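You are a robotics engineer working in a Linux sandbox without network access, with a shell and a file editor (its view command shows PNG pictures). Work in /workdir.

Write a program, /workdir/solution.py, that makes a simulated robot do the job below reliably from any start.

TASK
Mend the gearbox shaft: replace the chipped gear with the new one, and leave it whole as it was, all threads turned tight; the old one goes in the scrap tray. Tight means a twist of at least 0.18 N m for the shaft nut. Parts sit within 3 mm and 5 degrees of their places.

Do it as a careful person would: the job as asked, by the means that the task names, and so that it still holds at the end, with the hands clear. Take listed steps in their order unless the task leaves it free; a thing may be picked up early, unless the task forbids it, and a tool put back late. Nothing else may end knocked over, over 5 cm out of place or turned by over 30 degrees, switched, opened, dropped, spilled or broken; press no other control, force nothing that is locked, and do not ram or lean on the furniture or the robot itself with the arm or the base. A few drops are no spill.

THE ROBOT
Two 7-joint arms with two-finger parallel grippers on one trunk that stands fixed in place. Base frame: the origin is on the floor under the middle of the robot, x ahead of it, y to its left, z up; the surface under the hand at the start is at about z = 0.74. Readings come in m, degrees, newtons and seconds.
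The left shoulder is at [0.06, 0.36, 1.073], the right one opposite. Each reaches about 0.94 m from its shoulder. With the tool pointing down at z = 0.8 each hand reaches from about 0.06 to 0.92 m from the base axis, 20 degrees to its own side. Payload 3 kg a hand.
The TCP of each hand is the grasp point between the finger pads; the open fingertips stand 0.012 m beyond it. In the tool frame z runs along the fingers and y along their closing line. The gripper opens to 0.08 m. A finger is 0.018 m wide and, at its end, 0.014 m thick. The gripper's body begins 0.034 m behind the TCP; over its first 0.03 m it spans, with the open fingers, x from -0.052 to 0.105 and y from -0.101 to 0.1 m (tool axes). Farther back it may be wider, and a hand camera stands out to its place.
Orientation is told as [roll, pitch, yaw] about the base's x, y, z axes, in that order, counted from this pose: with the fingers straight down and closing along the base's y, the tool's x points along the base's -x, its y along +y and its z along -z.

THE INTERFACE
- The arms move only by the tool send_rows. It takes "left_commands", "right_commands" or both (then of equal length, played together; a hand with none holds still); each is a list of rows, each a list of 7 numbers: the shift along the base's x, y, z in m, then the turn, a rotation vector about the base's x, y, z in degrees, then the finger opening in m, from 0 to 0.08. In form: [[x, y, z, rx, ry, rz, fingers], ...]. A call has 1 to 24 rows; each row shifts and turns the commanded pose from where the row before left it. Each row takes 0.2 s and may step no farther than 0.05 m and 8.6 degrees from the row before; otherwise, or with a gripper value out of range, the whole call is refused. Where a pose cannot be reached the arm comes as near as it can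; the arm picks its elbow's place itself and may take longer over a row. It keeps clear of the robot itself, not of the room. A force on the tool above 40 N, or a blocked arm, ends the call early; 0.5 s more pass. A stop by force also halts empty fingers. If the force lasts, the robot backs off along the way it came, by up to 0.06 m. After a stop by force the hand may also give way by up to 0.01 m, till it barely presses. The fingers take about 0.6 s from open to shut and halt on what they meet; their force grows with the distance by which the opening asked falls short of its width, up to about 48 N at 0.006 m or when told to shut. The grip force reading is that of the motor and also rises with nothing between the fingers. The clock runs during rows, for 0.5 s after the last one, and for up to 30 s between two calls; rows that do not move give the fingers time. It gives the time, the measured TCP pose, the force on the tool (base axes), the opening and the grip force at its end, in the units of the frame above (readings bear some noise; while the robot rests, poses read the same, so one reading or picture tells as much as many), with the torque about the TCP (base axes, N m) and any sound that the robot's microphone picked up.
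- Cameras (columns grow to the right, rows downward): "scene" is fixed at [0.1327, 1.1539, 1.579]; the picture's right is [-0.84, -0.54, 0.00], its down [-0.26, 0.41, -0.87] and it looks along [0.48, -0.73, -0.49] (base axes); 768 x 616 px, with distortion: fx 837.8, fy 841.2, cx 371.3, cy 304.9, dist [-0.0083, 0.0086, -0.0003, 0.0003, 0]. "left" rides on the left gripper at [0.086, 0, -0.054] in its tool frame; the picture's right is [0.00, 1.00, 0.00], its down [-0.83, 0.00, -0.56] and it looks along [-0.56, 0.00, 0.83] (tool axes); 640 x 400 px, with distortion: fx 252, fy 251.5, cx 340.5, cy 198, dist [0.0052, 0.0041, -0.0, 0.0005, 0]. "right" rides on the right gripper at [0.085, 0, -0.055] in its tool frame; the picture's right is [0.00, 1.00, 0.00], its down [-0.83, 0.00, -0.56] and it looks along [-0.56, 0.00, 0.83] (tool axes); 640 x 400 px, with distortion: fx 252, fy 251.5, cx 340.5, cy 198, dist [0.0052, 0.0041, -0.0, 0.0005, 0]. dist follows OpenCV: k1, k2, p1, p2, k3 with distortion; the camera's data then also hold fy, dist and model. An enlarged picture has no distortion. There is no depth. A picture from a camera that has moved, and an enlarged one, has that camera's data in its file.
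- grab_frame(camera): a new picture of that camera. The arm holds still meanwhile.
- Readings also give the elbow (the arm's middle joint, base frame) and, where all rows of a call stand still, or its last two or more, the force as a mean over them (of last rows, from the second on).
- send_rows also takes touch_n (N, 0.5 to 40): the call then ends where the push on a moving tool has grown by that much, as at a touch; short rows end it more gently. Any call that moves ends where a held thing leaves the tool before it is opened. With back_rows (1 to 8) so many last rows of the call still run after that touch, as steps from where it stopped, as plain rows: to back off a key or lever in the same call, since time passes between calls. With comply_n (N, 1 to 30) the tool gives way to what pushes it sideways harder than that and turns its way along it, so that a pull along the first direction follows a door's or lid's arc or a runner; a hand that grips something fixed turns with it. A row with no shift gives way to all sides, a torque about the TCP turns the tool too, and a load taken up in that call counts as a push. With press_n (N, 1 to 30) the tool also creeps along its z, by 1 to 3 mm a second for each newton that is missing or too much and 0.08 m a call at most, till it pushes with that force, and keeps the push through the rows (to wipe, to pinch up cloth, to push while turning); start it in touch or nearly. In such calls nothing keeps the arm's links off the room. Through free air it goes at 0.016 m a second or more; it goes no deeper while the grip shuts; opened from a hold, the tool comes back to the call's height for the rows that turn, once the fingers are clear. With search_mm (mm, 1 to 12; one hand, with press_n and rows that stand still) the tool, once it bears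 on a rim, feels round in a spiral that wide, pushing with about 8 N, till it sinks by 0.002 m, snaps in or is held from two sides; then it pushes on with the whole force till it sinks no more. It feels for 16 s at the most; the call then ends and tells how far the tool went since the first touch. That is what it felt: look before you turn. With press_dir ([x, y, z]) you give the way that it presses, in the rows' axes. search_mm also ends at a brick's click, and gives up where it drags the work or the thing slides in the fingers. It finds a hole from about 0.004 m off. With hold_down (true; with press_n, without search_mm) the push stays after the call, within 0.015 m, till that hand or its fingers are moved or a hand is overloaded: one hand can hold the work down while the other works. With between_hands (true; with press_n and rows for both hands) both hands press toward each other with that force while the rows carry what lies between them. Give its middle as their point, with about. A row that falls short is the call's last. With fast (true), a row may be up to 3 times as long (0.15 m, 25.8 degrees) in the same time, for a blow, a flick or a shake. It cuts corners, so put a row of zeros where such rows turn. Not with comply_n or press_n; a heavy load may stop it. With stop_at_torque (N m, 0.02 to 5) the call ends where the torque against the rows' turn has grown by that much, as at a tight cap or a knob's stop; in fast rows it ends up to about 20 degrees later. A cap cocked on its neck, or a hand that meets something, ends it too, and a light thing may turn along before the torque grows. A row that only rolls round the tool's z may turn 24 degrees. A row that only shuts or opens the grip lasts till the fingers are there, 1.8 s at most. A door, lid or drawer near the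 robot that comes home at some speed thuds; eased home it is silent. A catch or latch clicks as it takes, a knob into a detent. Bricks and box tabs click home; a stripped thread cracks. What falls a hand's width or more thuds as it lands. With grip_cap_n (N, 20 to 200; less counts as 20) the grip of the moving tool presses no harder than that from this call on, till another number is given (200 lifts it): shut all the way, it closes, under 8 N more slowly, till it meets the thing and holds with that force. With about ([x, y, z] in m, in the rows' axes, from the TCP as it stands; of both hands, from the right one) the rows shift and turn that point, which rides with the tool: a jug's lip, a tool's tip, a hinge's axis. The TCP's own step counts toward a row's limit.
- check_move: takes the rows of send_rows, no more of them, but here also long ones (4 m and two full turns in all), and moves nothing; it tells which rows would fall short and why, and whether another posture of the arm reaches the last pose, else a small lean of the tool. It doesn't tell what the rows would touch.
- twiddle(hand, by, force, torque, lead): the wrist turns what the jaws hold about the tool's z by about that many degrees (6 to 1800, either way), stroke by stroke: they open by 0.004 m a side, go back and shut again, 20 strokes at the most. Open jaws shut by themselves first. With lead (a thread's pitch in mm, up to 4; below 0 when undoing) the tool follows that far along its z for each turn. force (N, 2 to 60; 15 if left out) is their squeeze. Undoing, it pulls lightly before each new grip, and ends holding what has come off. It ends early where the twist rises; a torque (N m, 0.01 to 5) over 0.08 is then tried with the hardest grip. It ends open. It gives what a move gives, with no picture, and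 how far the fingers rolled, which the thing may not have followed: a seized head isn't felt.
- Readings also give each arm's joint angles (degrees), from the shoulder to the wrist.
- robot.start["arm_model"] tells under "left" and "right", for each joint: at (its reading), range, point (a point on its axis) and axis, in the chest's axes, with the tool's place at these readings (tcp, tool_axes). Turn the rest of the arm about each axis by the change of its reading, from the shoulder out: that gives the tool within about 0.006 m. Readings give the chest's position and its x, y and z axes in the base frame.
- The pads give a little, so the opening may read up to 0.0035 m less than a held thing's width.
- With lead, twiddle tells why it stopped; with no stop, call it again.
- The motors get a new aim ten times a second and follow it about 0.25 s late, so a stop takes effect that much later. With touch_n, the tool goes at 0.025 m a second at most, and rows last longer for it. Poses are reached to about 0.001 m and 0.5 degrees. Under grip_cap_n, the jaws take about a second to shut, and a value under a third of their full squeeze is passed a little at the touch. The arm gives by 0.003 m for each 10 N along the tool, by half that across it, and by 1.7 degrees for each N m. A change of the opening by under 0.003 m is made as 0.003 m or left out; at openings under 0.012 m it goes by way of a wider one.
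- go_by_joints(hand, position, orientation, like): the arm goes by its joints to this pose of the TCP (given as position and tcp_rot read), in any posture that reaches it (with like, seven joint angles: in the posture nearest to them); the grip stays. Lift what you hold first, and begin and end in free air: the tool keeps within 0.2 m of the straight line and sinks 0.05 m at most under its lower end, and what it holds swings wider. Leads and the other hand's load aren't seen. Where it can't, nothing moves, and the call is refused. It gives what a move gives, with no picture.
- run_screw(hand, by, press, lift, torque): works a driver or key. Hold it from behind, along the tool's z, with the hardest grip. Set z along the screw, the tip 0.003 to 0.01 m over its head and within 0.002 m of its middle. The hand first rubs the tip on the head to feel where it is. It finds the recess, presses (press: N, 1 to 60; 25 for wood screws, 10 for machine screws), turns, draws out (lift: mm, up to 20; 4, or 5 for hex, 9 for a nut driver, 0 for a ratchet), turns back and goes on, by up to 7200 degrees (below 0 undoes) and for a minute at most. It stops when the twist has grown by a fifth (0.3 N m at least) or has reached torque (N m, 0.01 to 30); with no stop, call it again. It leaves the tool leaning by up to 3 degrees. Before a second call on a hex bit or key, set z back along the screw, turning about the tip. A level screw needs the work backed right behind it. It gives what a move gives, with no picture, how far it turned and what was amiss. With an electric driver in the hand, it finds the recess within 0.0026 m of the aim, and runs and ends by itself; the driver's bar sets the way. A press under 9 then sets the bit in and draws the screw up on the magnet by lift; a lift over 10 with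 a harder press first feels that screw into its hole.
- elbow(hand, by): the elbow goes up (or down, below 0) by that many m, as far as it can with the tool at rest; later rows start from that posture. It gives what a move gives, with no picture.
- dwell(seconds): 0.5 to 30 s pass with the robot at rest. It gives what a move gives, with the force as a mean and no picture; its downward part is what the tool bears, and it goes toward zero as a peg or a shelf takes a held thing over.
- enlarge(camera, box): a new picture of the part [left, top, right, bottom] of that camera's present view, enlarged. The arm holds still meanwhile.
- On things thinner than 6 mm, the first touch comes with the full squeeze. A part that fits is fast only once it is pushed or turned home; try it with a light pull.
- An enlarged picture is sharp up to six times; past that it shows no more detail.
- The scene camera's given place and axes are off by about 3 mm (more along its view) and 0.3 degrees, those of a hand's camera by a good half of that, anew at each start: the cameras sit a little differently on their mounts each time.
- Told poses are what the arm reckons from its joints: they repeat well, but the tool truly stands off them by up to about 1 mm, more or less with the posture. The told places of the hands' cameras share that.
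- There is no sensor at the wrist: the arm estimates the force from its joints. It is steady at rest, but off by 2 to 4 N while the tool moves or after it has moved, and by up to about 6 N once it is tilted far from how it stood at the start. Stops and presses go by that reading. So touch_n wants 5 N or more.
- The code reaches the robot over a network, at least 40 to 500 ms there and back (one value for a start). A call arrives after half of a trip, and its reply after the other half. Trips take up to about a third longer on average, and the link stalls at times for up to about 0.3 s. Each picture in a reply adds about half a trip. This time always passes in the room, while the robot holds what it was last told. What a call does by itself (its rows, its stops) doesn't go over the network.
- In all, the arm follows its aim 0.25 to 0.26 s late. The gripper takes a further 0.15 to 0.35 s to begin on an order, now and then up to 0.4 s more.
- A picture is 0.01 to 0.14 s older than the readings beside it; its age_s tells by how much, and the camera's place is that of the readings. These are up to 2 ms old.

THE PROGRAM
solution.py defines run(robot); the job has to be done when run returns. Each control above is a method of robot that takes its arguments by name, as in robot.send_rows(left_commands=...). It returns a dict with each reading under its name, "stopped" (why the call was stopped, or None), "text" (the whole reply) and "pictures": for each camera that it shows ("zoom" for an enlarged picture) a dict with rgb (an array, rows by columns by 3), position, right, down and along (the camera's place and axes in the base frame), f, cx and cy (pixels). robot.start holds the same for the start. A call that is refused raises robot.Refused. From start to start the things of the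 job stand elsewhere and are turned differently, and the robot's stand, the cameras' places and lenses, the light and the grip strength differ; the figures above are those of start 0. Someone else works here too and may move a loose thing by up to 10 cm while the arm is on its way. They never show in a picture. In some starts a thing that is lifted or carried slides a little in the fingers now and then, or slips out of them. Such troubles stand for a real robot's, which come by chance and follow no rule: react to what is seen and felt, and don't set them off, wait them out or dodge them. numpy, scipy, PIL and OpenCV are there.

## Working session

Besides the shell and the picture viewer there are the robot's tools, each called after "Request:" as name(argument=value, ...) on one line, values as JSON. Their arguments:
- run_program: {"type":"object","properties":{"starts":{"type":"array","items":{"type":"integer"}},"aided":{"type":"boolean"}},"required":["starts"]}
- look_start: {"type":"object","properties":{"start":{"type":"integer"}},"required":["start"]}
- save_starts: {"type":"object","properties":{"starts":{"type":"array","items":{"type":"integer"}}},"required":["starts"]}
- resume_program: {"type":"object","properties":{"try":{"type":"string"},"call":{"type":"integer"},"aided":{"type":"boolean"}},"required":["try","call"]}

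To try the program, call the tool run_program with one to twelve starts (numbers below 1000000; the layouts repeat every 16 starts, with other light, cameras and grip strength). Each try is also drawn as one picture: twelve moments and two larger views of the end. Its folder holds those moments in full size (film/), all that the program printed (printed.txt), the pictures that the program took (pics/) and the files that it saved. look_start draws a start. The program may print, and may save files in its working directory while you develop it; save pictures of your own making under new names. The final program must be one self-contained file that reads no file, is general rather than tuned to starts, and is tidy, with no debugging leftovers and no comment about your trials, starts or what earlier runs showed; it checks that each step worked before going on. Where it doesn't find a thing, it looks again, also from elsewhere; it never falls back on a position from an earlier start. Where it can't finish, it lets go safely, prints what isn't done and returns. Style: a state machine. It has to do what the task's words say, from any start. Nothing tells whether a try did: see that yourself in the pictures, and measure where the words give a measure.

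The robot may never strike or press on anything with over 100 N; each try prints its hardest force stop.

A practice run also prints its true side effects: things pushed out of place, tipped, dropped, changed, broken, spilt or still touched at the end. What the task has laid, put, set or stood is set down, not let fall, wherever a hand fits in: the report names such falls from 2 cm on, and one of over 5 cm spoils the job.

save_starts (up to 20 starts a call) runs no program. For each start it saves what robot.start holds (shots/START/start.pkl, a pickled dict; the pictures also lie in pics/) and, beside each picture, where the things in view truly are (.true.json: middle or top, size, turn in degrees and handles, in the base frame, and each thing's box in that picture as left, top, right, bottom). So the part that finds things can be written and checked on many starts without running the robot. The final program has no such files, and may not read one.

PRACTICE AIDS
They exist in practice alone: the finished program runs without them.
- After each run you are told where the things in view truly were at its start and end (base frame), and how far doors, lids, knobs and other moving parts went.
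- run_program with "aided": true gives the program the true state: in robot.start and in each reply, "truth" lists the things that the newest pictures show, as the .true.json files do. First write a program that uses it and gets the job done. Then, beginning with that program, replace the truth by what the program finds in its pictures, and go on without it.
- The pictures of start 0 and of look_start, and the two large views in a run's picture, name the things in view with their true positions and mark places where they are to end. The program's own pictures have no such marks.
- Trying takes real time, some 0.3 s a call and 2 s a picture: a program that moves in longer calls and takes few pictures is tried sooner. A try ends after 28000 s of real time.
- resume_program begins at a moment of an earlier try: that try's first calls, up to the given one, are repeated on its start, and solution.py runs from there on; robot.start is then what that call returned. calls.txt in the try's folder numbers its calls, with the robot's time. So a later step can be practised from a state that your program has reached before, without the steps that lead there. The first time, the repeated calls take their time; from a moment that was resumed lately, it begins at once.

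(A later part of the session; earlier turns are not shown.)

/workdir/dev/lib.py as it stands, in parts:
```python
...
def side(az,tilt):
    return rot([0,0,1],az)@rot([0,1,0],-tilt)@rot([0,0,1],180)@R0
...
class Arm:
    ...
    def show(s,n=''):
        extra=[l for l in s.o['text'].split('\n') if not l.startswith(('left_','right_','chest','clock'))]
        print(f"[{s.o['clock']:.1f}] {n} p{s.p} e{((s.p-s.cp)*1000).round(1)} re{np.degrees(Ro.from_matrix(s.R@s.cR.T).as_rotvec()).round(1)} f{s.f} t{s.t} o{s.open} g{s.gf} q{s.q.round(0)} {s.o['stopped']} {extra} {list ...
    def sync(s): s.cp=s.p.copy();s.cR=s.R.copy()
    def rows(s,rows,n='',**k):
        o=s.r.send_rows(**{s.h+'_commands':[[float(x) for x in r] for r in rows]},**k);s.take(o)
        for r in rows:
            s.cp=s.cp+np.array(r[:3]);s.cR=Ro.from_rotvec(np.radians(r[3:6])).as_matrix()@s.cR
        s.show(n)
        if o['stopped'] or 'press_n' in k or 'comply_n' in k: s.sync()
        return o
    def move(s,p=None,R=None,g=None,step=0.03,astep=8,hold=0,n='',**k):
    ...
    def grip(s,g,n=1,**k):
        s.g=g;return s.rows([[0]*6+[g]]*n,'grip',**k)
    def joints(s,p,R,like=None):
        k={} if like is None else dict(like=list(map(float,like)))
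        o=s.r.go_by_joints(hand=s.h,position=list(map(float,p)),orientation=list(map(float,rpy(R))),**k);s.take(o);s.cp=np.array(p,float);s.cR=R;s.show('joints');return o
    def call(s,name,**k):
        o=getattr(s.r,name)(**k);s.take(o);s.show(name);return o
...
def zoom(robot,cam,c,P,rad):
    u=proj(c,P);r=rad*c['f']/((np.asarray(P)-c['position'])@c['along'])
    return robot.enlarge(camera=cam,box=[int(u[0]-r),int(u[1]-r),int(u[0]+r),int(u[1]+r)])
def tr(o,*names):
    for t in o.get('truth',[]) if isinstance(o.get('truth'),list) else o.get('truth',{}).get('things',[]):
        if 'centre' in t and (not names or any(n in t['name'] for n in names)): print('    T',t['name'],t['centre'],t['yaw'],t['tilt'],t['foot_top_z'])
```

```bash
cd /workdir; head -40 runs/003_start8/printed.txt; ls runs/003_start8/pics; cat > dev/mont.py <<'E'
import sys,cv2,numpy as np
out,cols,w=sys.argv[1],int(sys.argv[2]),int(sys.argv[3]);ims=[]
for f in sys.argv[4:]:
    im=cv2.imread(f);im=cv2.resize(im,(w,int(im.shape[0]*w/im.shape[1])),interpolation=cv2.INTER_AREA)
    cv2.putText(im,f.split('/')[1][:14]+' '+f.split('/')[-1][:-4],(4,16),0,.5,(0,255,255),1);ims.append(im)
h=max(i.shape[0] for i in ims);ims=[np.pad(i,((0,h-i.shape[0]),(0,0),(0,0))) for i in ims]
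while len(ims)%cols:ims.append(ims[0]*0)
cv2.imwrite(out,np.vstack([np.hstack(ims[i:i+cols]) for i in range(0,len(ims),cols)]))
E
python3 dev/mont.py v/a.png 3 640 $(ls runs/003_start8/pics/*.png | tail -n +4)
```

```text
<class 'list'>
[1.0]  p[0.627  0.3319 1.1922] e[0.2 0.4 0.5] re[0.  0.1 0. ] f[-0.4  1.5  2.7] t[-0.12  0.04 -0.23] o0.08 g0.1 q[  0.   1.   3. 100.  -0.  80.   3.] None ["left joints allow a turn about the tool's z of: [210.0, -110.0]"] []
dict_keys(['stopped', 'text', 'clock', 'left_position', 'left_tcp_rot', 'left_ft_force', 'left_wrist_torque', 'left_opening', 'left_grasp_force', 'left_joint angles', 'left_elbow', 'right_position', 'right_tcp_rot', 'right_ft_force', 'right_wrist_torque', 'right_opening', 'right_grasp_force', 'right_joint angles', 'right_elbow', "left joints allow a turn about the tool's z of", 'chest position', 'chest axes', 'truth', 'pictures'])
clock: 1.0
left_position: [0.627, 0.3319, 1.1922]
left_tcp_rot: [0.0, 0.0, 0.0]
left_ft_force: [-0.4, 1.5, 2.7]
left_wrist_torque: [-0.12, 0.04, -0.23]
left_opening: 0.08
left_grasp_force: 0.1
left_joint angles: [0.2, 0.9, 2.7, 99.6, -0.1, 79.5, 2.9]
left_elbow: [0.147, 0.356, 1.388]
right_position: [0.6046, -0.1055, 1.0967]
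right_tcp_rot: [0.0, 0.0, 0.0]
right_ft_force: [-0.3, 0.2, 0.7]
right_wrist_torque: [0.24, -0.12, -0.22]
right_opening: 0.08
right_grasp_force: 0.0
right_joint angles: [20.3, 8.3, 5.0, 104.2, -0.8, 67.6, 25.6]
right_elbow: [0.176, -0.3089, 1.3741]
left joints allow a turn about the tool's z of: [210.0, -110.0]
chest position: [-0.0002, -0.0001, 1.0731]
chest axes: [[1.0, 0.0, 0.0001], [0.0, 1.0, 0.0], [-0.0001, 0.0, 1.0]]
0.48407673835754395
[5.8] joints p[0.7698 0.1696 0.9999] e[-0.2 -0.4 -0.1] re[ 0.1 -0.1 -0.1] f[-0.5  1.4  1.1] t[-0.03  0.09 -0.17] o0.08 g0.1 q[  14.   38.    2.   74.   -2.   68. -164.] None [] []
2.3867242336273193
3.3177614212036133
[7.5]  p[0.7703 0.1702 0.9307] e[0.3 0.2 0.7] re[ 0.1 -0.1  0. ] f[0.2 2.7 2.1] t[-0.17  0.1  -0.22] o0.08 g0.0 q[  13.   42.    3.   78.   -2.   60. -164.] None ["left joints allow a turn about the tool's z of: [50.0, -300.0]"] []
[9.8]  p[0.7695 0.1702 0.9308] e[-0.5  0.2  0.8] re[ 0.2  0.1 -0. ] f[ 1.4 -1.9  2.1] t[0.16 0.27 0.14] o0.08 g0.1 q[  20.   36.   -8.  113.  -14.  -19. -165.] None ["left joints allow a turn about the tool's z of: [110.0, -360.0]"] []
[11.3]  p[0.7699 0.17   0.9303] e[-0.1  0.   0.3] re[ 0.2  0.2 -0. ] f[ 2.  -2.3  2.8] t[0.2  0.36 0.17] o0.08 g0.1 q[  20.   36.   -8.  113.  -14.  -19. -165.] None ["left joints allow a turn about the tool's z of: [110.0, -360.0]"] []
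dict_keys(['stopped', 'text', 'taken', 'truth', 'pictures']) taken
[14.0]  p[0.77   0.1696 0.9305] e[ 0.  -0.4  0.5] re[ 0.2 -0.1 -0.2] f[0.4 1.9 0.3] t[-0.17  0.05 -0.06] o0.0499 g0.0 q[  12.   42.    4.   78.   -3.   61. -163.] None ["left joints allow a turn about the tool's z of: [50.0, -300.0]"] []
[15.9]  p[0.7697 0.1701 0.9016] e[-0.3  0.1  0.1] re[ 0.2 -0.1 -0.2] f[1.4 1.6 3.2] t[-0.04  0.18  0.03] o0.0499 g0.2 q[  12.   44.    4.   79.   -4.   58. -163.] None ["left joints allow a turn about the tool's z of: [50.0, -310.0]"] []
[17.7] grip p[0.7696 0.1702 0.9013] e[-0.4  0.2 -0.2] re[-0.   0.1  0.2] f[2.3 0.7 4.4] t[0.12 0.27 0.01] o0.0294 g35.4 q[  12.   44.    4.   78.   -4.   58. -163.] None ["left joints allow a turn about the tool's z of: [50.0, -310.0]"] []
[19.2]  p[0.7696 0.1702 0.9013] e[-0.4  0.2 -0.2] re[-0.   0.1  0.2] f[2.2 0.7 4.4] t[0.11 0.26 0.  ] o0.0294 g34.7 q[  12.   44.    4.   78.   -4.   58. -163.] None ["left joints allow a turn about the tool's z of: [50.0, -310.0]"] []
[45.2] twiddle p[0.7712 0.1699 0.9032] e[ 1.2 -0.1  1.7] re[   0.3   -0.5 -179.8] f[ 1.   3.3 -1.2] t[-0.32  0.26 -0.01] o0.0455 g0.1 q[ 27.  45. -16.  78.  14.  59.   8.] None ['fingers rolled: -360.0', 'strokes: 3'] []
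clock: 45.2
left_position: [0.7712, 0.1699, 0.9032]
left_tcp_rot: [-0.3, -0.2, 0.2]
left_ft_force: [1.0, 3.3, -1.2]
000_left.json
000_left.png
000_right.json
000_right.png
000_scene.json
000_scene.png
004_left.json
004_left.png
005_zoom.json
005_zoom.png
007_left.json
007_left.png
011_left.json
011_left.png
012_zoom.json
012_zoom.png
013_zoom.json
013_zoom.png
019_zoom.json
019_zoom.png
022_zoom.json
022_zoom.png
```

View /workdir/v/a.png

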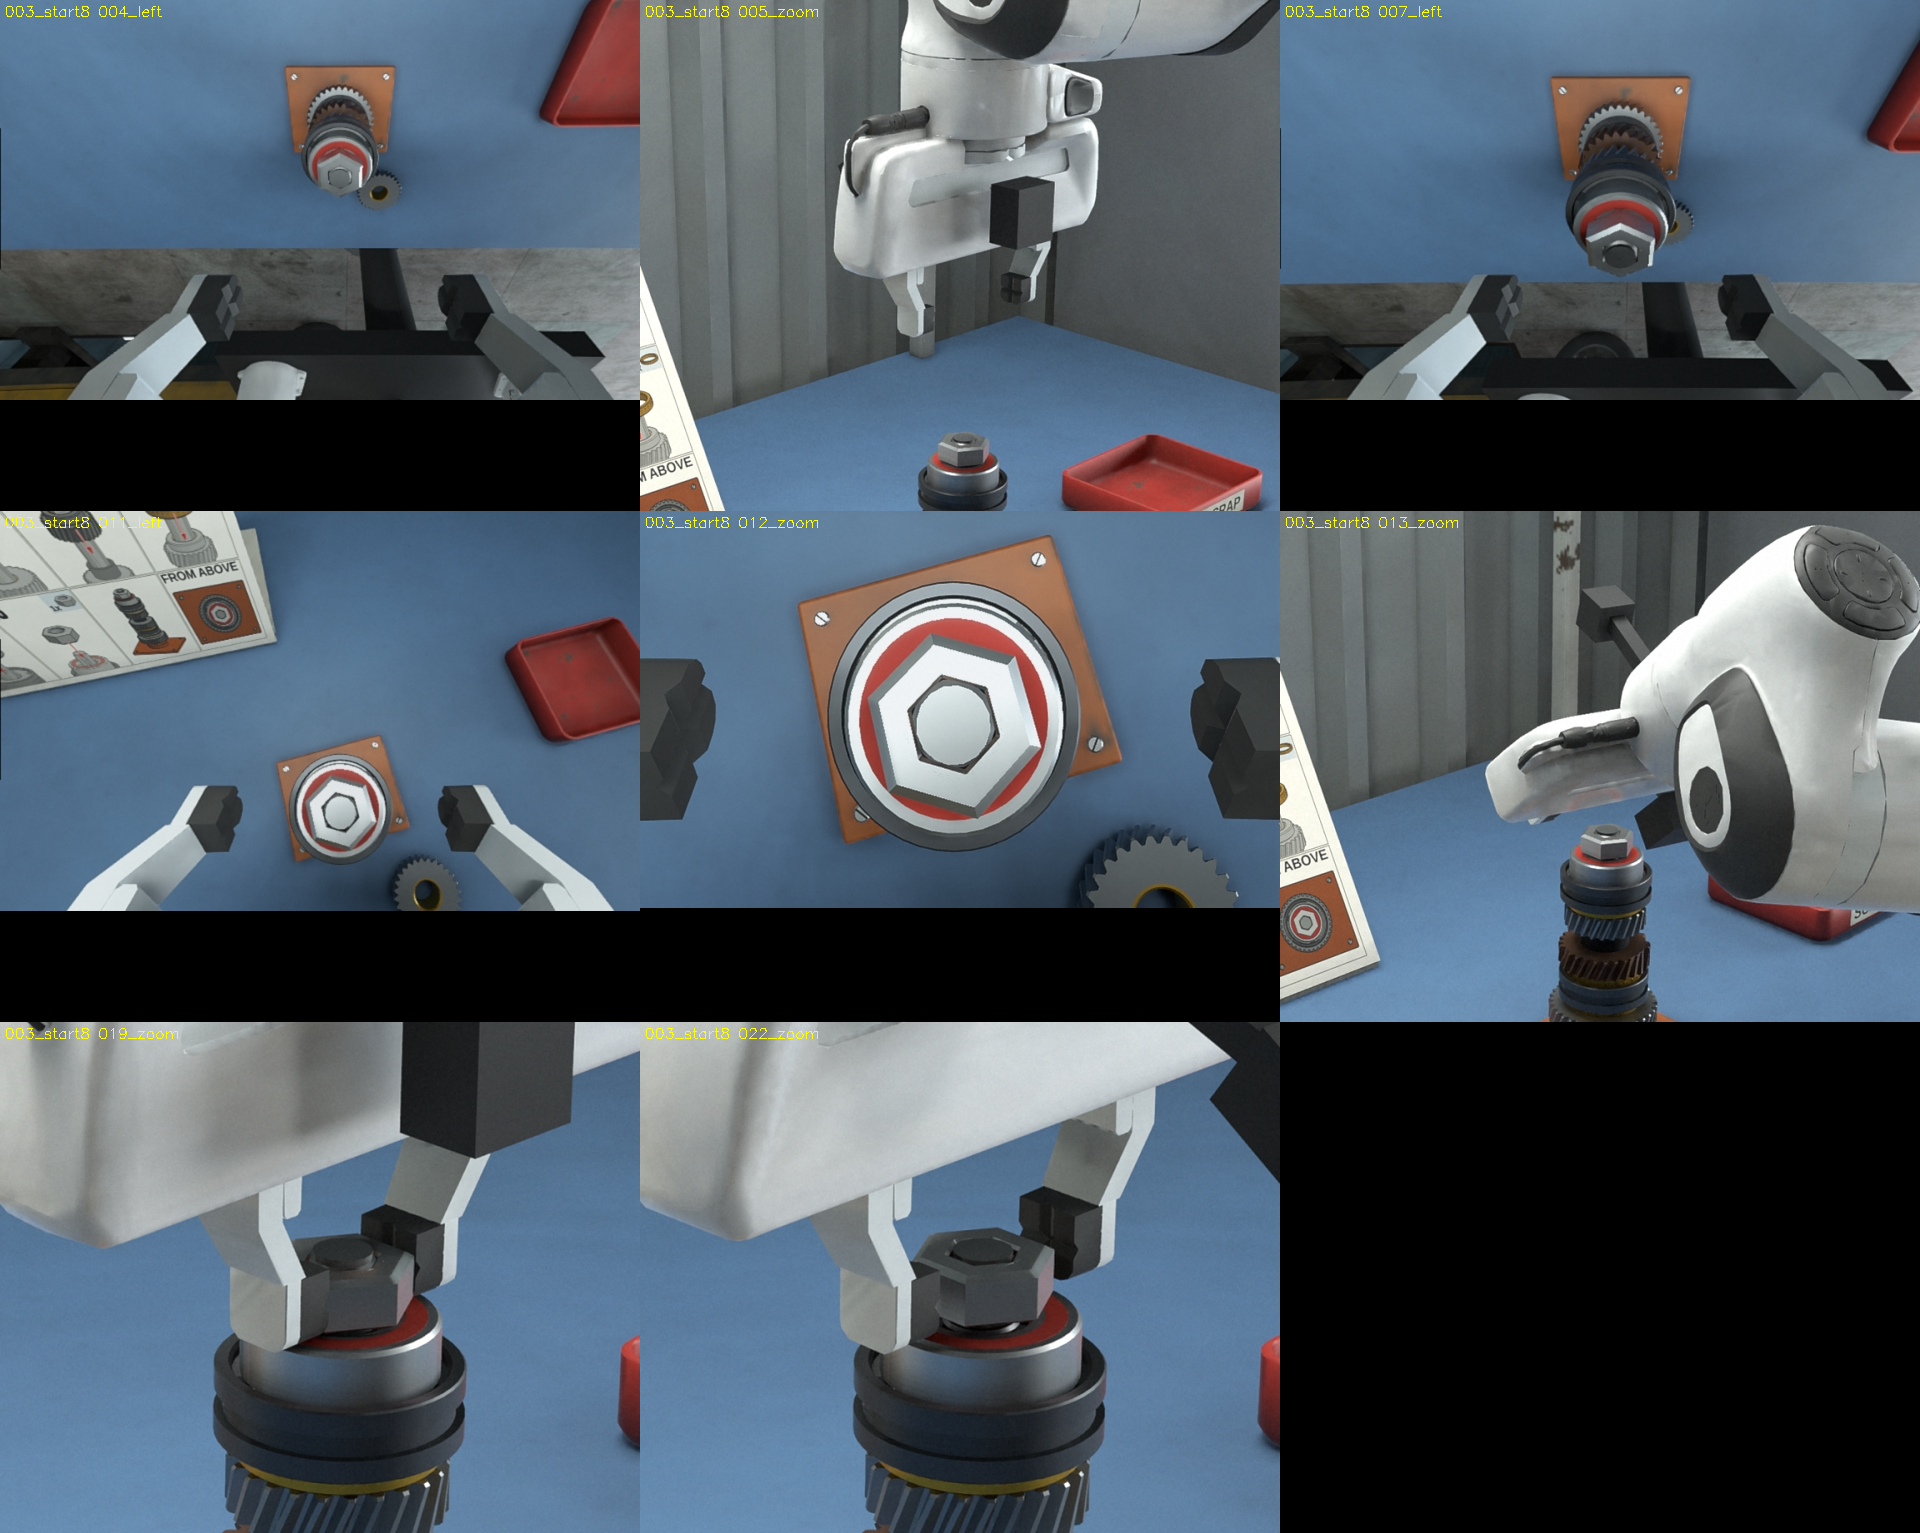

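```bash
cd /workdir; cat runs/003_start8/calls.txt | tail -5; cat > dev/e2.py <<'E'
def run(robot):
    sc=robot.grab_frame(camera='scene')['pictures']['scene']
    a=Arm(robot,'left')
    S=np.array([.77,.17,0])
    t=time.time()
    for i in range(3):
        o=a.call('twiddle',hand='left',by=-1080,lead=-2,force=30,torque=0.6); print(time.time()-t)
        tr(zoom(robot,'scene',sc,S+Z*.9,.06),'nut')
        if a.gf>5:break
    a.sync();a.g=0
    if a.gf>5:
        a.move(a.p+Z*.03,step=.005)
        tr(zoom(robot,'scene',sc,S+Z*.9,.06),'nut')
        o=robot.grab_frame(camera='left')
        zoom(robot,'left',o['pictures']['left'],S+Z*0.91,.04)
E
cat dev/lib.py dev/e2.py > solution.py
```

```text
14 17.7 s send_rows
15 19.2 s send_rows
16 19.3 s enlarge
17 45.2 s twiddle
18 45.4 s enlarge
```

Request:
resume_program(try="003_start8", call=17, aided=true)

```text
start 8: the program ran to its end; ended at 240 s after 7 calls; force stops 0; side effects: none; picture: runs/004_start8/film.png
truly, at the start (base frame, m): large gear middle [0.77, 0.17, 0.778], turned -90.0 degrees; brass synchro ring middle [0.77, 0.17, 0.785], turned -90.0 degrees; synchro hub middle [0.77, 0.17, 0.795], turned -90.0 degrees; brass synchro ring middle [0.77, 0.17, 0.805], turned -90.0 degrees; new gear middle [0.667, 0.117, 0.751], turned -2.0 degrees; black spacer middle [0.77, 0.17, 0.831], turned -90.0 degrees; small gear middle [0.77, 0.17, 0.849], turned -90.0 degrees; brass synchro ring middle [0.77, 0.17, 0.856], turned -90.0 degrees; synchro hub middle [0.77, 0.17, 0.866], turned -90.0 degrees; ball bearing middle [0.77, 0.17, 0.88], turned -90.0 degrees; shaft nut middle [0.77, 0.17, 0.895], turned -90.0 degrees; chipped gear middle [0.77, 0.17, 0.813], turned -90.0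 degrees; scrap tray top [0.82, -0.13, 0.744], turned -90.0 degrees; scrap tray middle [0.82, -0.13, 0.755], turned -90.0 degrees
truly, at the end (base frame, m): large gear middle [0.77, 0.17, 0.778], turned -90.0 degrees; brass synchro ring middle [0.77, 0.17, 0.785], turned -90.0 degrees; synchro hub middle [0.77, 0.17, 0.795], turned -90.0 degrees; brass synchro ring middle [0.77, 0.17, 0.805], turned -90.0 degrees; new gear middle [0.667, 0.117, 0.751], turned -2.0 degrees; black spacer middle [0.77, 0.17, 0.831], turned -90.0 degrees; small gear middle [0.77, 0.17, 0.849], turned -90.0 degrees; brass synchro ring middle [0.77, 0.17, 0.856], turned -90.0 degrees; synchro hub middle [0.77, 0.17, 0.866], turned -90.0 degrees; ball bearing middle [0.77, 0.17, 0.88], turned -90.0 degrees; shaft nut middle [0.77, 0.17, 0.904], turned 48.0 degrees; chipped gear middle [0.77, 0.17, 0.813], turned -90.0 degrees; scrap tray top [0.82, -0.13, 0.744], turned -90.0 degrees; scrap tray middle [0.82, -0.13, 0.755], turned -90.0 degrees; leaflet middle [1.07, 0.407, 0.873], turned -92.0 degrees
[111.2] twiddle p[0.7703 0.1693 0.9078] e[-0.8 -0.7  4.7] re[ -0.1  -0.7 100.3] f[-1.1  1.4  1.6] t[-0.09  0.01 -0.1 ] o0.0455 g0.1 q[ 30.  45. -20.  78.  16.  59. 108.] None ['fingers rolled: -820.0', 'strokes: 6'] []
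46.983837604522705
    T shaft nut [0.77, 0.17, 0.9] 11.0 0 [0.893, 0.906]
[173.8] twiddle p[0.7706 0.1697 0.9113] e[-0.5 -0.3  8.2] re[  1.2  -0.3 100.9] f[1.4 0.8 1.5] t[ 0.01  0.1  -0.23] o0.0455 g0.0 q[ 28.  45. -17.  77.  13.  61. 110.] None ['fingers rolled: -720.0', 'strokes: 5'] []
87.75159358978271
    T shaft nut [0.77, 0.17, 0.903] 11.0 0 [0.896, 0.909]
[240.0] twiddle p[0.7705 0.1704 0.9128] e[-0.6  0.4  9.7] re[   1.4    1.3 -116.7] f[-0.1  2.3  1.8] t[-0.24  0.06 -0.22] o0.0458 g0.0 q[  1.  45.  20.  77. -18.  61. -92.] None ['fingers rolled: -409.0', 'strokes: 5'] []
130.93149638175964
    T shaft nut [0.77, 0.17, 0.904] 48.0 0 [0.897, 0.91]
```

```bash
cd /workdir; cat > dev/e2.py <<'E'
def run(robot):
    sc=robot.start['pictures']['scene']
    a=Arm(robot,'left')
    S=np.array([.77,.17,0])
    t=time.time()
    a.joints(S+Z*1.0,side(0,0),[12,44,4,79,-3,57,-165]); print(time.time()-t)
    zoom(robot,'scene',sc,S+Z*1.05,.12)
    a.move(R=side(47,0))
    zoom(robot,'scene',sc,S+Z*1.05,.12)
    a.move(S+Z*0.92,side(0,0),g=0.046)
    a.move(S+Z*0.9015,step=0.005)
    for i in range(14):
        a.grip(0)
        a.rows([[0,0,.00125/13,0,0,300/13,0]]*13,'undo')
        tr(zoom(robot,'scene',sc,S+Z*.9,.06),'nut')
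        if i>7:
            a.rows([[0,0,.0015,0,0,0,0]]*2,'pull')
            if a.f[2]>-5:break
            a.rows([[0,0,-.0015,0,0,0,0]]*2,'unpull')
        a.rows([[0]*6+[.046]]+[[0,0,0,0,0,-300/13,.046]]*13,'back')
        print(time.time()-t)
    a.g=0
    a.move(a.cp+Z*.03,step=.005,touch_n=10)
    tr(zoom(robot,'scene',sc,S+Z*.9,.06),'nut')
    o=robot.grab_frame(camera='left')
    zoom(robot,'left',o['pictures']['left'],S+Z*0.92,.04)
E
sed -i "s/if not l.startswith(('left_','right_','chest','clock'))/if not l.startswith(('left_','right_','chest','clock')) and 'joints allow' not in l/" dev/lib.py
cat dev/lib.py dev/e2.py > solution.py
```

```text
(no output)
```

Request:
run_program(starts=[8], aided=true)

```text
start 8: the program ran to its end; ended at 92 s after 46 calls; force stops 0; side effects: gb nut is still touched; picture: runs/005_start8/film.png
truly, at the start (base frame, m): large gear middle [0.77, 0.17, 0.778], turned -90.0 degrees; brass synchro ring middle [0.77, 0.17, 0.785], turned -90.0 degrees; synchro hub middle [0.77, 0.17, 0.795], turned -90.0 degrees; brass synchro ring middle [0.77, 0.17, 0.805], turned -90.0 degrees; new gear middle [0.667, 0.117, 0.751], turned -2.0 degrees; black spacer middle [0.77, 0.17, 0.831], turned -90.0 degrees; small gear middle [0.77, 0.17, 0.849], turned -90.0 degrees; brass synchro ring middle [0.77, 0.17, 0.856], turned -90.0 degrees; synchro hub middle [0.77, 0.17, 0.866], turned -90.0 degrees; ball bearing middle [0.77, 0.17, 0.88], turned -90.0 degrees; shaft nut middle [0.77, 0.17, 0.895], turned -90.0 degrees; chipped gear middle [0.77, 0.17, 0.813], turned -90.0 degrees; scrap tray top [0.82, -0.13, 0.744], turned -90.0 degrees; scrap tray middle [0.82, -0.13, 0.755], turned -90.0 degrees
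truly, at the end (base frame, m): large gear middle [0.77, 0.17, 0.778], turned -90.0 degrees; brass synchro ring middle [0.77, 0.17, 0.785], turned -90.0 degrees; synchro hub middle [0.77, 0.17, 0.795], turned -90.0 degrees; brass synchro ring middle [0.77, 0.17, 0.805], turned -90.0 degrees; new gear middle [0.667, 0.117, 0.751], turned -2.0 degrees; black spacer middle [0.77, 0.17, 0.831], turned -90.0 degrees; small gear middle [0.77, 0.17, 0.849], turned -90.0 degrees; brass synchro ring middle [0.77, 0.17, 0.856], turned -90.0 degrees; synchro hub middle [0.77, 0.17, 0.866], turned -90.0 degrees; ball bearing middle [0.77, 0.17, 0.88], turned -90.0 degrees; shaft nut middle [0.769, 0.171, 0.938], turned 91.0 degrees; chipped gear middle [0.77, 0.17, 0.813], turned -90.0 degrees; scrap tray top [0.82, -0.13, 0.744], turned -90.0 degrees; scrap tray middle [0.82, -0.13, 0.755], turned -90.0 degrees; leaflet middle [1.07, 0.407, 0.873], turned -92.0 degrees
.   43.    3.   78.   -2.   58. -164.] None [] []
[60.4] undo p[0.7703 0.1698 0.9096] e[ 0.3 -0.2  0.6] re[ 0.2 -0.1  0.2] f[0.2 0.4 1.4] t[ 0.08  0.07 -0.14] o0.0294 g34.8 q[ 47.  54. -48.  76.  41.  66. 116.] None [] []
    T shaft nut [0.77, 0.17, 0.903] -90.0 0 [0.896, 0.909]
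[64.7] back p[0.7704 0.17   0.9099] e[0.4 0.  0.9] re[ 0.1  0.2 -0.3] f[-0.2  2.7  0.5] t[-0.14  0.02 -0.08] o0.0455 g0.0 q[  13.   43.    2.   78.   -2.   59. -164.] None [] []
59.94681668281555
[66.5] grip p[0.7703 0.17   0.9095] e[0.3 0.  0.5] re[ 0.1 -0.  -0.1] f[2.1 1.9 1.1] t[-0.04  0.26 -0.09] o0.0297 g35.0 q[  13.   43.    2.   78.   -2.   59. -164.] None [] []
[69.7] undo p[0.77   0.1698 0.9109] e[ 0.  -0.2  0.7] re[ 0.2 -0.1  0.3] f[0.7 0.7 0.8] t[-0.04  0.14 -0.19] o0.0297 g35.0 q[ 47.  54. -48.  76.  41.  67. 116.] None [] []
    T shaft nut [0.77, 0.17, 0.904] -150.0 0 [0.897, 0.91]
[73.8] back p[0.7707 0.17   0.9113] e[0.7 0.  1.1] re[ 0.1  0.2 -0.4] f[-0.7  2.   1.8] t[-0.09  0.01 -0.08] o0.0455 g0.0 q[  13.   43.    2.   78.   -2.   59. -164.] None [] []
69.9518871307373
[75.5] grip p[0.7701 0.17   0.911 ] e[0.1 0.  0.8] re[ 0.1  0.2 -0.1] f[-0.8  1.7  0.8] t[-0.03  0.02 -0.06] o0.0294 g34.8 q[  14.   43.    2.   78.   -2.   59. -164.] None [] []
[78.8] undo p[0.7701 0.1697 0.9118] e[ 0.1 -0.3  0.3] re[0.1 0.1 0.2] f[ 0.5  2.6 -1.5] t[-0.13  0.05 -0.22] o0.0294 g34.9 q[ 47.  54. -47.  76.  40.  67. 116.] None [] []
    T shaft nut [0.77, 0.17, 0.905] 150.0 0 [0.898, 0.911]
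[82.9] back p[0.7706 0.1698 0.912 ] e[ 0.6 -0.2  0.5] re[ 0.1  0.2 -0.2] f[-1.4  0.3  1.9] t[ 0.02 -0.04 -0.3 ] o0.0455 g0.0 q[  13.   43.    2.   78.   -2.   59. -164.] None [] []
78.78367877006531
[84.5] grip p[0.7706 0.1701 0.9122] e[0.6 0.1 0.7] re[ 0.1  0.2 -0.1] f[-0.9  1.6 -0.2] t[-0.18 -0.01 -0.32] o0.0297 g35.1 q[  13.   43.    2.   78.   -2.   59. -164.] None [] []
[88.0] undo p[0.7707 0.1697 0.9139] e[ 0.7 -0.3  1.2] re[-0.1 -0.1  0.1] f[-0.3  2.2 -0.8] t[-0.19  0.08 -0.14] o0.0297 g34.7 q[ 47.  54. -48.  76.  41.  67. 116.] None [] []
    T shaft nut [0.77, 0.17, 0.905] 91.0 0 [0.899, 0.912]
[89.3] pull p[0.7704 0.1702 0.9166] e[0.4 0.2 0.9] re[-0.1 -0.1  0.1] f[-1.4  2.7  0.8] t[-0.22 -0.09 -0.17] o0.0297 g35.1 q[ 47.  54. -48.  76.  41.  67. 116.] None [] []
[91.4]  p[0.7697 0.17   0.9468] e[-0.3  0.   1.1] re[-0.1 -0.1  0.1] f[1.4 2.7 1.4] t[-0.2   0.14 -0.15] o0.0297 g35.1 q[ 48.  52. -49.  75.  39.  70. 117.] None [] []
    T shaft nut [0.769, 0.171, 0.938] 91.0 0 [0.932, 0.945]
```

```bash
cd /workdir; head -24 runs/005_start8/printed.txt; f=($(ls runs/005_start8/pics/*.png)); python3 dev/mont.py v/a.png 3 640 ${f[@]:3:2} ${f[@]: -4}
```

```text
[4.7] joints p[0.7696 0.1703 1.    ] e[-0.4  0.3  0. ] re[0.  0.1 0. ] f[1.7 2.2 1.2] t[-0.18  0.15 -0.22] o0.08 g0.0 q[  13.   38.    3.   74.   -2.   69. -164.] None [] []
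1.8906774520874023
[6.8]  p[0.7701 0.1698 0.9999] e[ 0.1 -0.2 -0.1] re[-0.1 -0.1  0.3] f[-0.5  1.9 -0.2] t[-0.16  0.02 -0.19] o0.08 g0.1 q[  19.   38.   -6.   74.    4.   68. -120.] None [] []
[8.9]  p[0.7704 0.1698 0.9204] e[ 0.4 -0.2  0.4] re[ 0.2 -0.  -0.2] f[0.3 1.4 1.2] t[-0.13  0.15 -0.14] o0.046 g0.0 q[  13.   43.    3.   78.   -3.   60. -164.] None [] []
[10.3]  p[0.77   0.1698 0.9016] e[ 0.  -0.2  0.1] re[ 0.2 -0.   0. ] f[-0.4  0.7  1.7] t[-0.09  0.   -0.05] o0.046 g0.0 q[  13.   44.    3.   78.   -3.   58. -164.] None [] []
[11.6] grip p[0.77   0.1701 0.9018] e[0.  0.1 0.3] re[ 0.2 -0.   0. ] f[-1.4  1.5  1.8] t[-0.02 -0.08 -0.07] o0.0297 g35.2 q[  13.   44.    3.   78.   -3.   58. -164.] None [] []
[14.8] undo p[0.7701 0.1698 0.9031] e[ 0.1 -0.2  0.4] re[ 0.1 -0.2  0.1] f[-1.4  0.7  2.6] t[-0.16 -0.02 -0.08] o0.0297 g35.0 q[ 46.  54. -46.  77.  40.  65. 116.] None [] []
    T shaft nut [0.77, 0.17, 0.896] -150.0 0 [0.89, 0.903]
[19.2] back p[0.7699 0.1703 0.9031] e[-0.1  0.3  0.4] re[ 0.3 -0.  -0.6] f[0.4 2.5 2.7] t[-0.32  0.1  -0.1 ] o0.0455 g0.1 q[  13.   44.    2.   78.   -2.   58. -164.] None [] []
15.041726350784302
[21.2] grip p[0.77   0.17   0.9031] e[0.  0.  0.4] re[0.3 0.  0.1] f[ 1.1  1.5 -0.2] t[-0.1   0.19 -0.12] o0.0294 g34.5 q[  14.   44.    2.   78.   -2.   58. -164.] None [] []
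[24.4] undo p[0.7698 0.1699 0.9045] e[-0.2 -0.1  0.5] re[ 0.2 -0.2  0.1] f[-0.9  2.  -0.8] t[-0.12  0.06 -0.03] o0.0294 g34.4 q[ 47.  54. -46.  77.  40.  66. 116.] None [] []
    T shaft nut [0.77, 0.17, 0.897] 150.0 0 [0.891, 0.904]
[28.5] back p[0.7699 0.1702 0.9049] e[-0.1  0.2  0.9] re[ 0.1  0.2 -0.5] f[-1.   2.1  1.1] t[-0.18 -0.11 -0.11] o0.0455 g0.1 q[  13.   44.    2.   78.   -2.   58. -165.] None [] []
24.826316833496094
[30.2] grip p[0.7697 0.17   0.9049] e[-0.3  0.   0.9] re[ 0.   0.2 -0.2] f[-2.   1.6  0.8] t[-0.15 -0.16 -0.12] o0.0294 g35.2 q[  14.   44.    2.   78.   -2.   58. -164.] None [] []
[33.5] undo p[0.7699 0.1701 0.9061] e[-0.1  0.1  0.9] re[0.  0.  0.1] f[-1.   1.   2.3] t[ 0.1  -0.18 -0.03] o0.0294 g34.6 q[ 47.  55. -47.  76.  41.  66. 116.] None [] []
    T shaft nut [0.77, 0.17, 0.899] 90.0 0 [0.892, 0.905]
[37.4] back p[0.7698 0.1703 0.9058] e[-0.2  0.3  0.6] re[ 0.   0.  -0.3] f[-0.7  1.6  2.7] t[-0.08  0.08 -0.15] o0.0455 g0.1 q[  14.   43.    2.   78.   -1.   58. -165.] None [] []
33.20686435699463
[39.1] grip p[0.7697 0.1701 0.9056] e[-0.3  0.1  0.4] re[-0.1  0.1 -0.1] f[-0.6  2.6  1.9] t[-0.2   0.08 -0.15] o0.0294 g35.0 q[  14.   44.    2.   78.   -1.   58. -165.] None [] []
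[42.4] undo p[0.77   0.17   0.9069] e[0.  0.  0.4] re[0.1 0.1 0.1] f[-1.6  3.1  2.5] t[-0.18 -0.08 -0.12] o0.0294 g35.3 q[ 47.  55. -47.  76.  41.  66. 116.] None [] []
    T shaft nut [0.77, 0.17, 0.9] 30.0 0 [0.893, 0.907]
[46.3] back p[0.7698 0.1692 0.9076] e[-0.2 -0.8  1.1] re[-0.1  0.2 -0.3] f[1.1 1.7 2.4] t[-0.14  0.1  -0.12] o0.0455 g0.0 q[  14.   43.    2.   78.   -1.   58. -165.] None [] []
```

View /workdir/v/a.png

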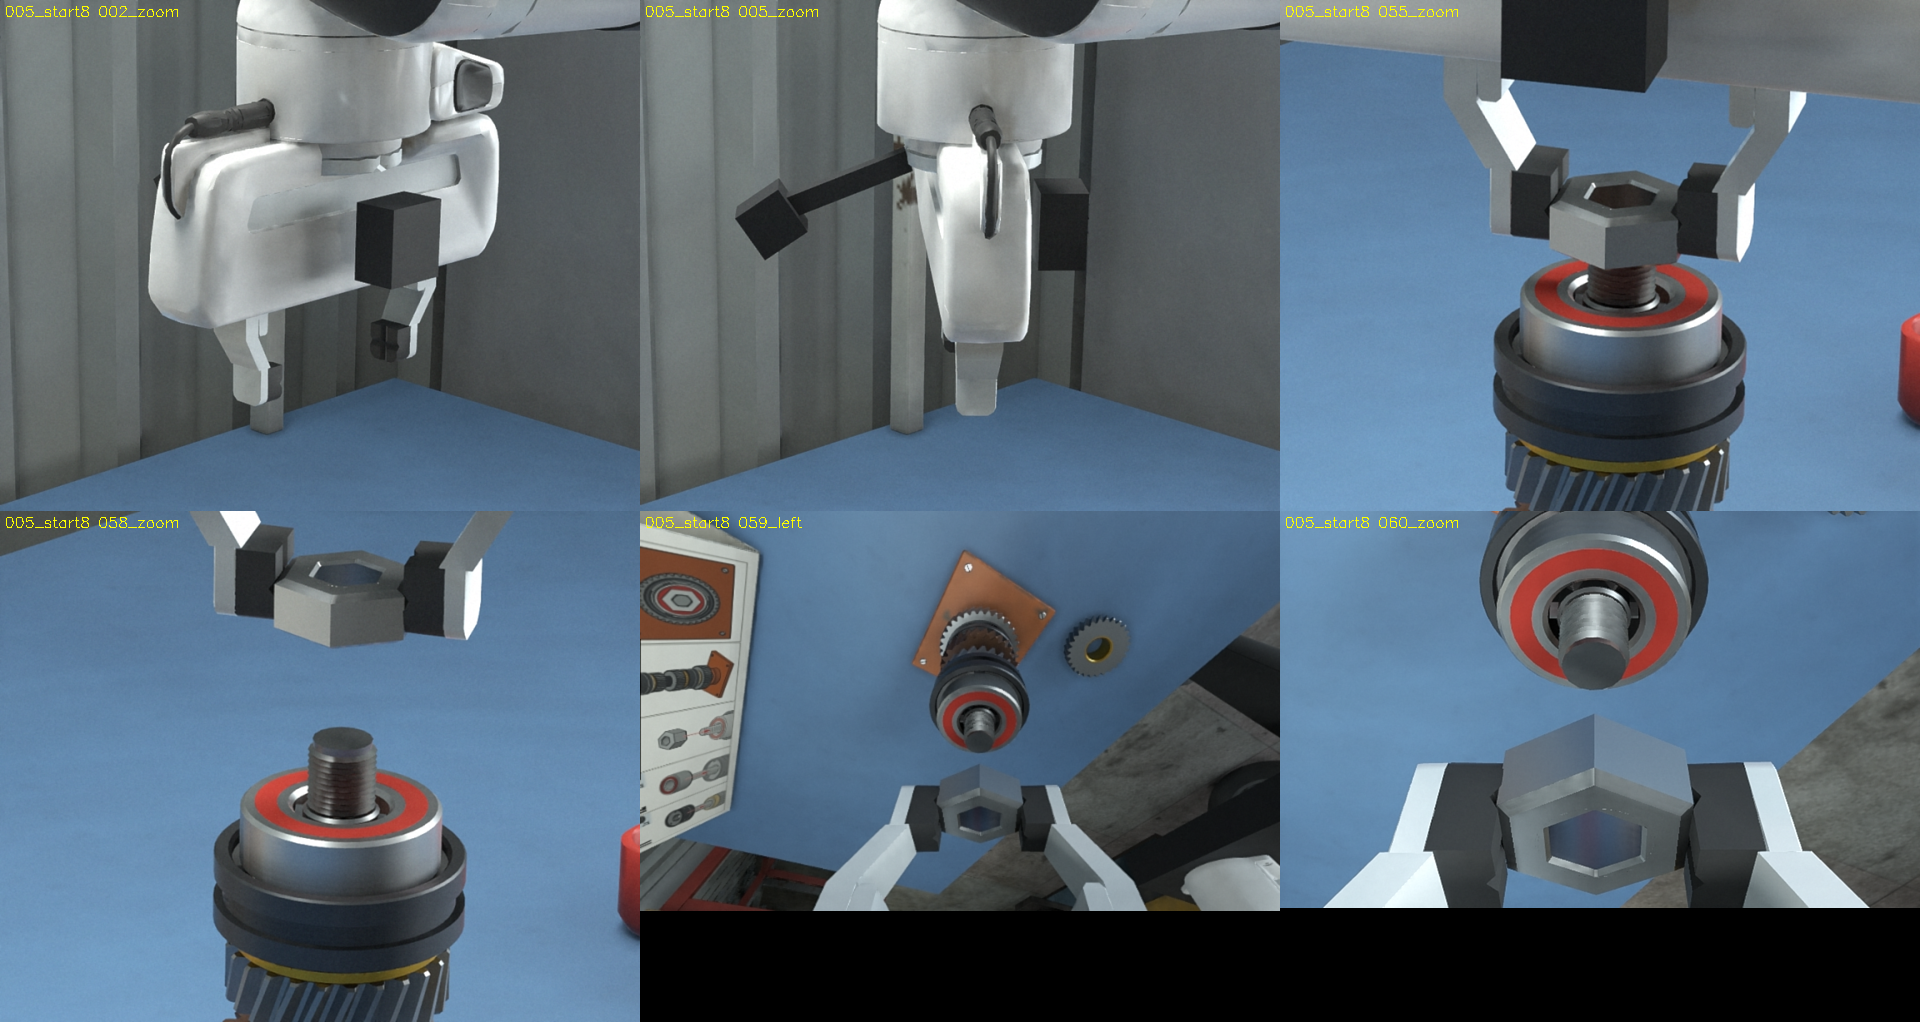

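```bash
cd /workdir; cat > dev/e3.py <<'E'
def run(robot):
    sc=robot.grab_frame(camera='scene')['pictures']['scene']
    class RR: pass
    robot.start.update(robot.dwell(seconds=0.5))
    a=Arm(robot,'left')
    S=np.array([.77,.17,0]);SH=np.array([.06,.36,0])
    t=time.time()
    def hz(P,r=.04):
        o=robot.grab_frame(camera='left');return zoom(robot,'left',o['pictures']['left'],P,r)
    a.rows([[0,0,0.002,0,0,-300/13,0]]*13,'back')
    a.move([.62,.30,.97]);a.move([.62,.30,.765]);a.move([.62,.30,.745],step=.002,touch_n=6)
    tr(zoom(robot,'scene',sc,a.p,.06),'nut')
    a.grip(.05);a.move([.62,.30,.97],g=.08)
    T=50
    def pose(P,z):
        d=(P-SH)[:2];az=np.degrees(np.arctan2(d[1],d[0]));d=np.r_[d/np.linalg.norm(d),0]
        return P-0.003*d+Z*z,side(az,T)
    parts=[('bearing',.891,.872,[.80,.45]),('hub',.869,.857,[.86,.37]),('small',.847,.838,[.78,.36]),('spacer',.840,.824,[.86,.27]),('chipped',.819,.801,[.79,.28])]
    for n,zg,zf,pk in parts:
        pk=np.r_[pk,0]
        a.move(*pose(S,.95),g=.08,n='over '+n);a.move(*pose(S,.925));
        tr(hz(S+Z*.89),n)
        o=a.move(*pose(S,zg),step=.005,touch_n=8,n='down')
        if o['stopped']:
            zoom(robot,'scene',sc,S+Z*.87,.1);return
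        a.grip(0)
        tr(hz(S+Z*zg),n)
        o=a.move(*pose(S,zg+.915-zf),step=.005,touch_n=25,n='up')
        tr(hz(a.p),n)
        if o['stopped']:
            zoom(robot,'scene',sc,S+Z*.87,.1);return
        a.move(*pose(pk,.95));a.move(*pose(pk,.75+zg-zf));a.move(*pose(pk,.735+zg-zf),step=.002,touch_n=6,n='set')
        a.grip(.08)
        tr(hz(a.p),n)
        a.move(*pose(pk,.95))
        print(time.time()-t)
    a.move(*pose(S,.95));a.move(*pose(S,.925));hz(S+Z*.89,.025)
    a.move([.6,.3,1.15],side(0,0))
    tr(zoom(robot,'scene',sc,S+Z*.86,.06))
    robot.grab_frame(camera='scene')
E
cat dev/lib.py dev/e3.py > solution.py
```

```text
(no output)
```

Request:
resume_program(try="005_start8", call=46, aided=true)

```text
start 8: the program crashed; ended at 94 s after 3 calls; force stops 0; side effects: gb nut is still touched; picture: runs/006_start8/film.png
truly, at the start (base frame, m): large gear middle [0.77, 0.17, 0.778], turned -90.0 degrees; brass synchro ring middle [0.77, 0.17, 0.785], turned -90.0 degrees; synchro hub middle [0.77, 0.17, 0.795], turned -90.0 degrees; brass synchro ring middle [0.77, 0.17, 0.805], turned -90.0 degrees; new gear middle [0.667, 0.117, 0.751], turned -2.0 degrees; black spacer middle [0.77, 0.17, 0.831], turned -90.0 degrees; small gear middle [0.77, 0.17, 0.849], turned -90.0 degrees; brass synchro ring middle [0.77, 0.17, 0.856], turned -90.0 degrees; synchro hub middle [0.77, 0.17, 0.866], turned -90.0 degrees; ball bearing middle [0.77, 0.17, 0.88], turned -90.0 degrees; shaft nut middle [0.77, 0.17, 0.895], turned -90.0 degrees; chipped gear middle [0.77, 0.17, 0.813], turned -90.0 degrees; scrap tray top [0.82, -0.13, 0.744], turned -90.0 degrees; scrap tray middle [0.82, -0.13, 0.755], turned -90.0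 degrees
truly, at the end (base frame, m): large gear middle [0.77, 0.17, 0.778], turned -90.0 degrees; brass synchro ring middle [0.77, 0.17, 0.785], turned -90.0 degrees; synchro hub middle [0.77, 0.17, 0.795], turned -90.0 degrees; brass synchro ring middle [0.77, 0.17, 0.805], turned -90.0 degrees; new gear middle [0.667, 0.117, 0.751], turned -2.0 degrees; black spacer middle [0.77, 0.17, 0.831], turned -90.0 degrees; small gear middle [0.77, 0.17, 0.849], turned -90.0 degrees; brass synchro ring middle [0.77, 0.17, 0.856], turned -90.0 degrees; synchro hub middle [0.77, 0.17, 0.866], turned -90.0 degrees; ball bearing middle [0.77, 0.17, 0.88], turned -90.0 degrees; shaft nut middle [0.769, 0.171, 0.938], turned 91.0 degrees; chipped gear middle [0.77, 0.17, 0.813], turned -90.0 degrees; scrap tray top [0.82, -0.13, 0.744], turned -90.0 degrees; scrap tray middle [0.82, -0.13, 0.755], turned -90.0 degrees; leaflet middle [1.07, 0.407, 0.873], turned -92.0 degrees
Traceback (most recent call last):
  File "solution.py", line 63, in run
    a.rows([[0,0,0.002,0,0,-300/13,0]]*13,'back')
    ~~~~~~^^^^^^^^^^^^^^^^^^^^^^^^^^^^^^^^^^^^^^^
  File "solution.py", line 22, in rows
    o=s.r.send_rows(**{s.h+'_commands':[[float(x) for x in r] for r in rows]},**k);s.take(o)
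Refused: row 1 steps farther than a row can; nothing moved
```

```bash
cd /workdir; sed -i "s/\[\[0,0,0.002,0,0,-300\/13,0\]\]/[[0,0,0,0,0,-300\/13,0]]/" dev/e3.py; cat dev/lib.py dev/e3.py > solution.py
```

```text
(no output)
```

Request:
resume_program(try="005_start8", call=46, aided=true)

```text
start 8: the program crashed; ended at 116 s after 17 calls; force stops 0; side effects: gb bearing is still touched; picture: runs/007_start8/film.png
truly, at the start (base frame, m): large gear middle [0.77, 0.17, 0.778], turned -90.0 degrees; brass synchro ring middle [0.77, 0.17, 0.785], turned -90.0 degrees; synchro hub middle [0.77, 0.17, 0.795], turned -90.0 degrees; brass synchro ring middle [0.77, 0.17, 0.805], turned -90.0 degrees; new gear middle [0.667, 0.117, 0.751], turned -2.0 degrees; black spacer middle [0.77, 0.17, 0.831], turned -90.0 degrees; small gear middle [0.77, 0.17, 0.849], turned -90.0 degrees; brass synchro ring middle [0.77, 0.17, 0.856], turned -90.0 degrees; synchro hub middle [0.77, 0.17, 0.866], turned -90.0 degrees; ball bearing middle [0.77, 0.17, 0.88], turned -90.0 degrees; shaft nut middle [0.77, 0.17, 0.895], turned -90.0 degrees; chipped gear middle [0.77, 0.17, 0.813], turned -90.0 degrees; scrap tray top [0.82, -0.13, 0.744], turned -90.0 degrees; scrap tray middle [0.82, -0.13, 0.755], turned -90.0 degrees
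truly, at the end (base frame, m): large gear middle [0.77, 0.17, 0.778], turned -90.0 degrees; brass synchro ring middle [0.77, 0.17, 0.785], turned -90.0 degrees; synchro hub middle [0.77, 0.17, 0.795], turned -90.0 degrees; brass synchro ring middle [0.77, 0.17, 0.805], turned -90.0 degrees; new gear middle [0.667, 0.117, 0.751], turned -2.0 degrees; black spacer middle [0.77, 0.17, 0.831], turned -90.0 degrees; small gear middle [0.77, 0.17, 0.849], turned -90.0 degrees; brass synchro ring middle [0.77, 0.17, 0.856], turned -90.0 degrees; synchro hub middle [0.77, 0.17, 0.866], turned -90.0 degrees; ball bearing middle [0.77, 0.17, 0.88], turned -90.0 degrees; shaft nut middle [0.62, 0.299, 0.746], turned 150.0 degrees; chipped gear middle [0.77, 0.17, 0.813], turned -90.0 degrees; scrap tray top [0.82, -0.13, 0.744], turned -90.0 degrees; scrap tray middle [0.82, -0.13, 0.755], turned -90.0 degrees; leaflet middle [1.07, 0.407, 0.873], turned -92.0 degrees
ow 8 (left hand): the force on the tool changed by as much as was asked; the commanded pose now lies on the row's line, as far along as the tool got ["stopped in row 8 (left hand): the force on the tool changed by as much as was asked; the commanded pose now lies on the row's line, as far along as the tool got"] []
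    T shaft nut [0.62, 0.299, 0.747] 150.0 0 [0.74, 0.753]
[104.7] grip p[0.6205 0.2997 0.7545] e[0. 0. 0.] re[0. 0. 0.] f[ 0.3 -0.6  1.7] t[ 0.07  0.07 -0.05] o0.0495 g0.1 q[   9.   35.   -2.  122.    3.   23. -176.] None [] []
[106.9]  p[0.6189 0.2999 0.9698] e[-1.1 -0.1 -0.2] re[0. 0. 0.] f[-1.1  0.9  1.8] t[-0.06  0.01 -0.09] o0.0796 g0.1 q[   8.    9.   -2.  122.    0.   48. -174.] None [] []
[109.7] over bearing p[0.7666 0.1706 0.9502] e[-0.5 -0.2  0.2] re[-0.   0.   0.1] f[1.3 0.  1. ] t[0.07 0.05 0.01] o0.0796 g0.0 q[  16.   33.   -2.  115.   -3.  -17. -177.] None [] []
[111.3]  p[0.7666 0.1704 0.9244] e[-0.5 -0.4 -0.6] re[-0.   0.   0.1] f[ 1.2 -2.2  0.9] t[0.23 0.2  0.1 ] o0.0796 g0.1 q[  16.   36.   -2.  114.   -3.  -20. -176.] None [] []
    T ball bearing [0.77, 0.17, 0.88] -90.0 0 [0.872, 0.887]
[113.8] down p[0.767  0.1701 0.8907] e[-0.1 -0.7 -0.3] re[-0.  -0.1  0.1] f[ 2.  -0.7  0.8] t[0.25 0.22 0.08] o0.0796 g0.0 q[  17.   40.   -3.  112.   -4.  -23. -175.] None [] []
[115.7] grip p[0.767  0.1708 0.8911] e[-0.1  0.   0.1] re[ 0.  -0.2  0.2] f[3.3 2.2 4.8] t[ 0.22  0.33 -0.01] o0.0451 g34.8 q[  17.   40.   -3.  112.   -4.  -23. -175.] None [] []
Traceback (most recent call last):
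  File "solution.py", line 80, in run
    tr(hz(S+Z*zg),n)
       ~~^^^^^^^^
  File "solution.py", line 62, in hz
    o=robot.grab_frame(camera='left');return zoom(robot,'left',o['pictures']['left'],P,r)
                                             ~~~~^^^^^^^^^^^^^^^^^^^^^^^^^^^^^^^^^^^^^^^^
  File "solution.py", line 50, in zoom
    return robot.enlarge(camera=cam,box=[int(u[0]-r),int(u[1]-r),int(u[0]+r),int(u[1]+r)])
           ~~~~~~~~~~~~~^^^^^^^^^^^^^^^^^^^^^^^^^^^^^^^^^^^^^^^^^^^^^^^^^^^^^^^^^^^^^^^^^^
Refused: 402 is not a number from 0 to 400
```

```bash
cd /workdir; python3 - <<'E'
s=open('dev/lib.py').read()
s=s.replace("    return robot.enlarge(camera=cam,box=[int(u[0]-r),int(u[1]-r),int(u[0]+r),int(u[1]+r)])","    H,W=c['rgb'].shape[:2]\n    return robot.enlarge(camera=cam,box=[max(0,int(u[0]-r)),max(0,int(u[1]-r)),min(W,int(u[0]+r)),min(H,int(u[1]+r))])")
s=s.replace("{s.o['stopped']} {extra} {list(s.o.get('pictures',{}))}","{[e[:90] for e in extra] or ''}")
open('dev/lib.py','w').write(s)
E
cat dev/lib.py dev/e3.py > solution.py
```

```text
(no output)
```

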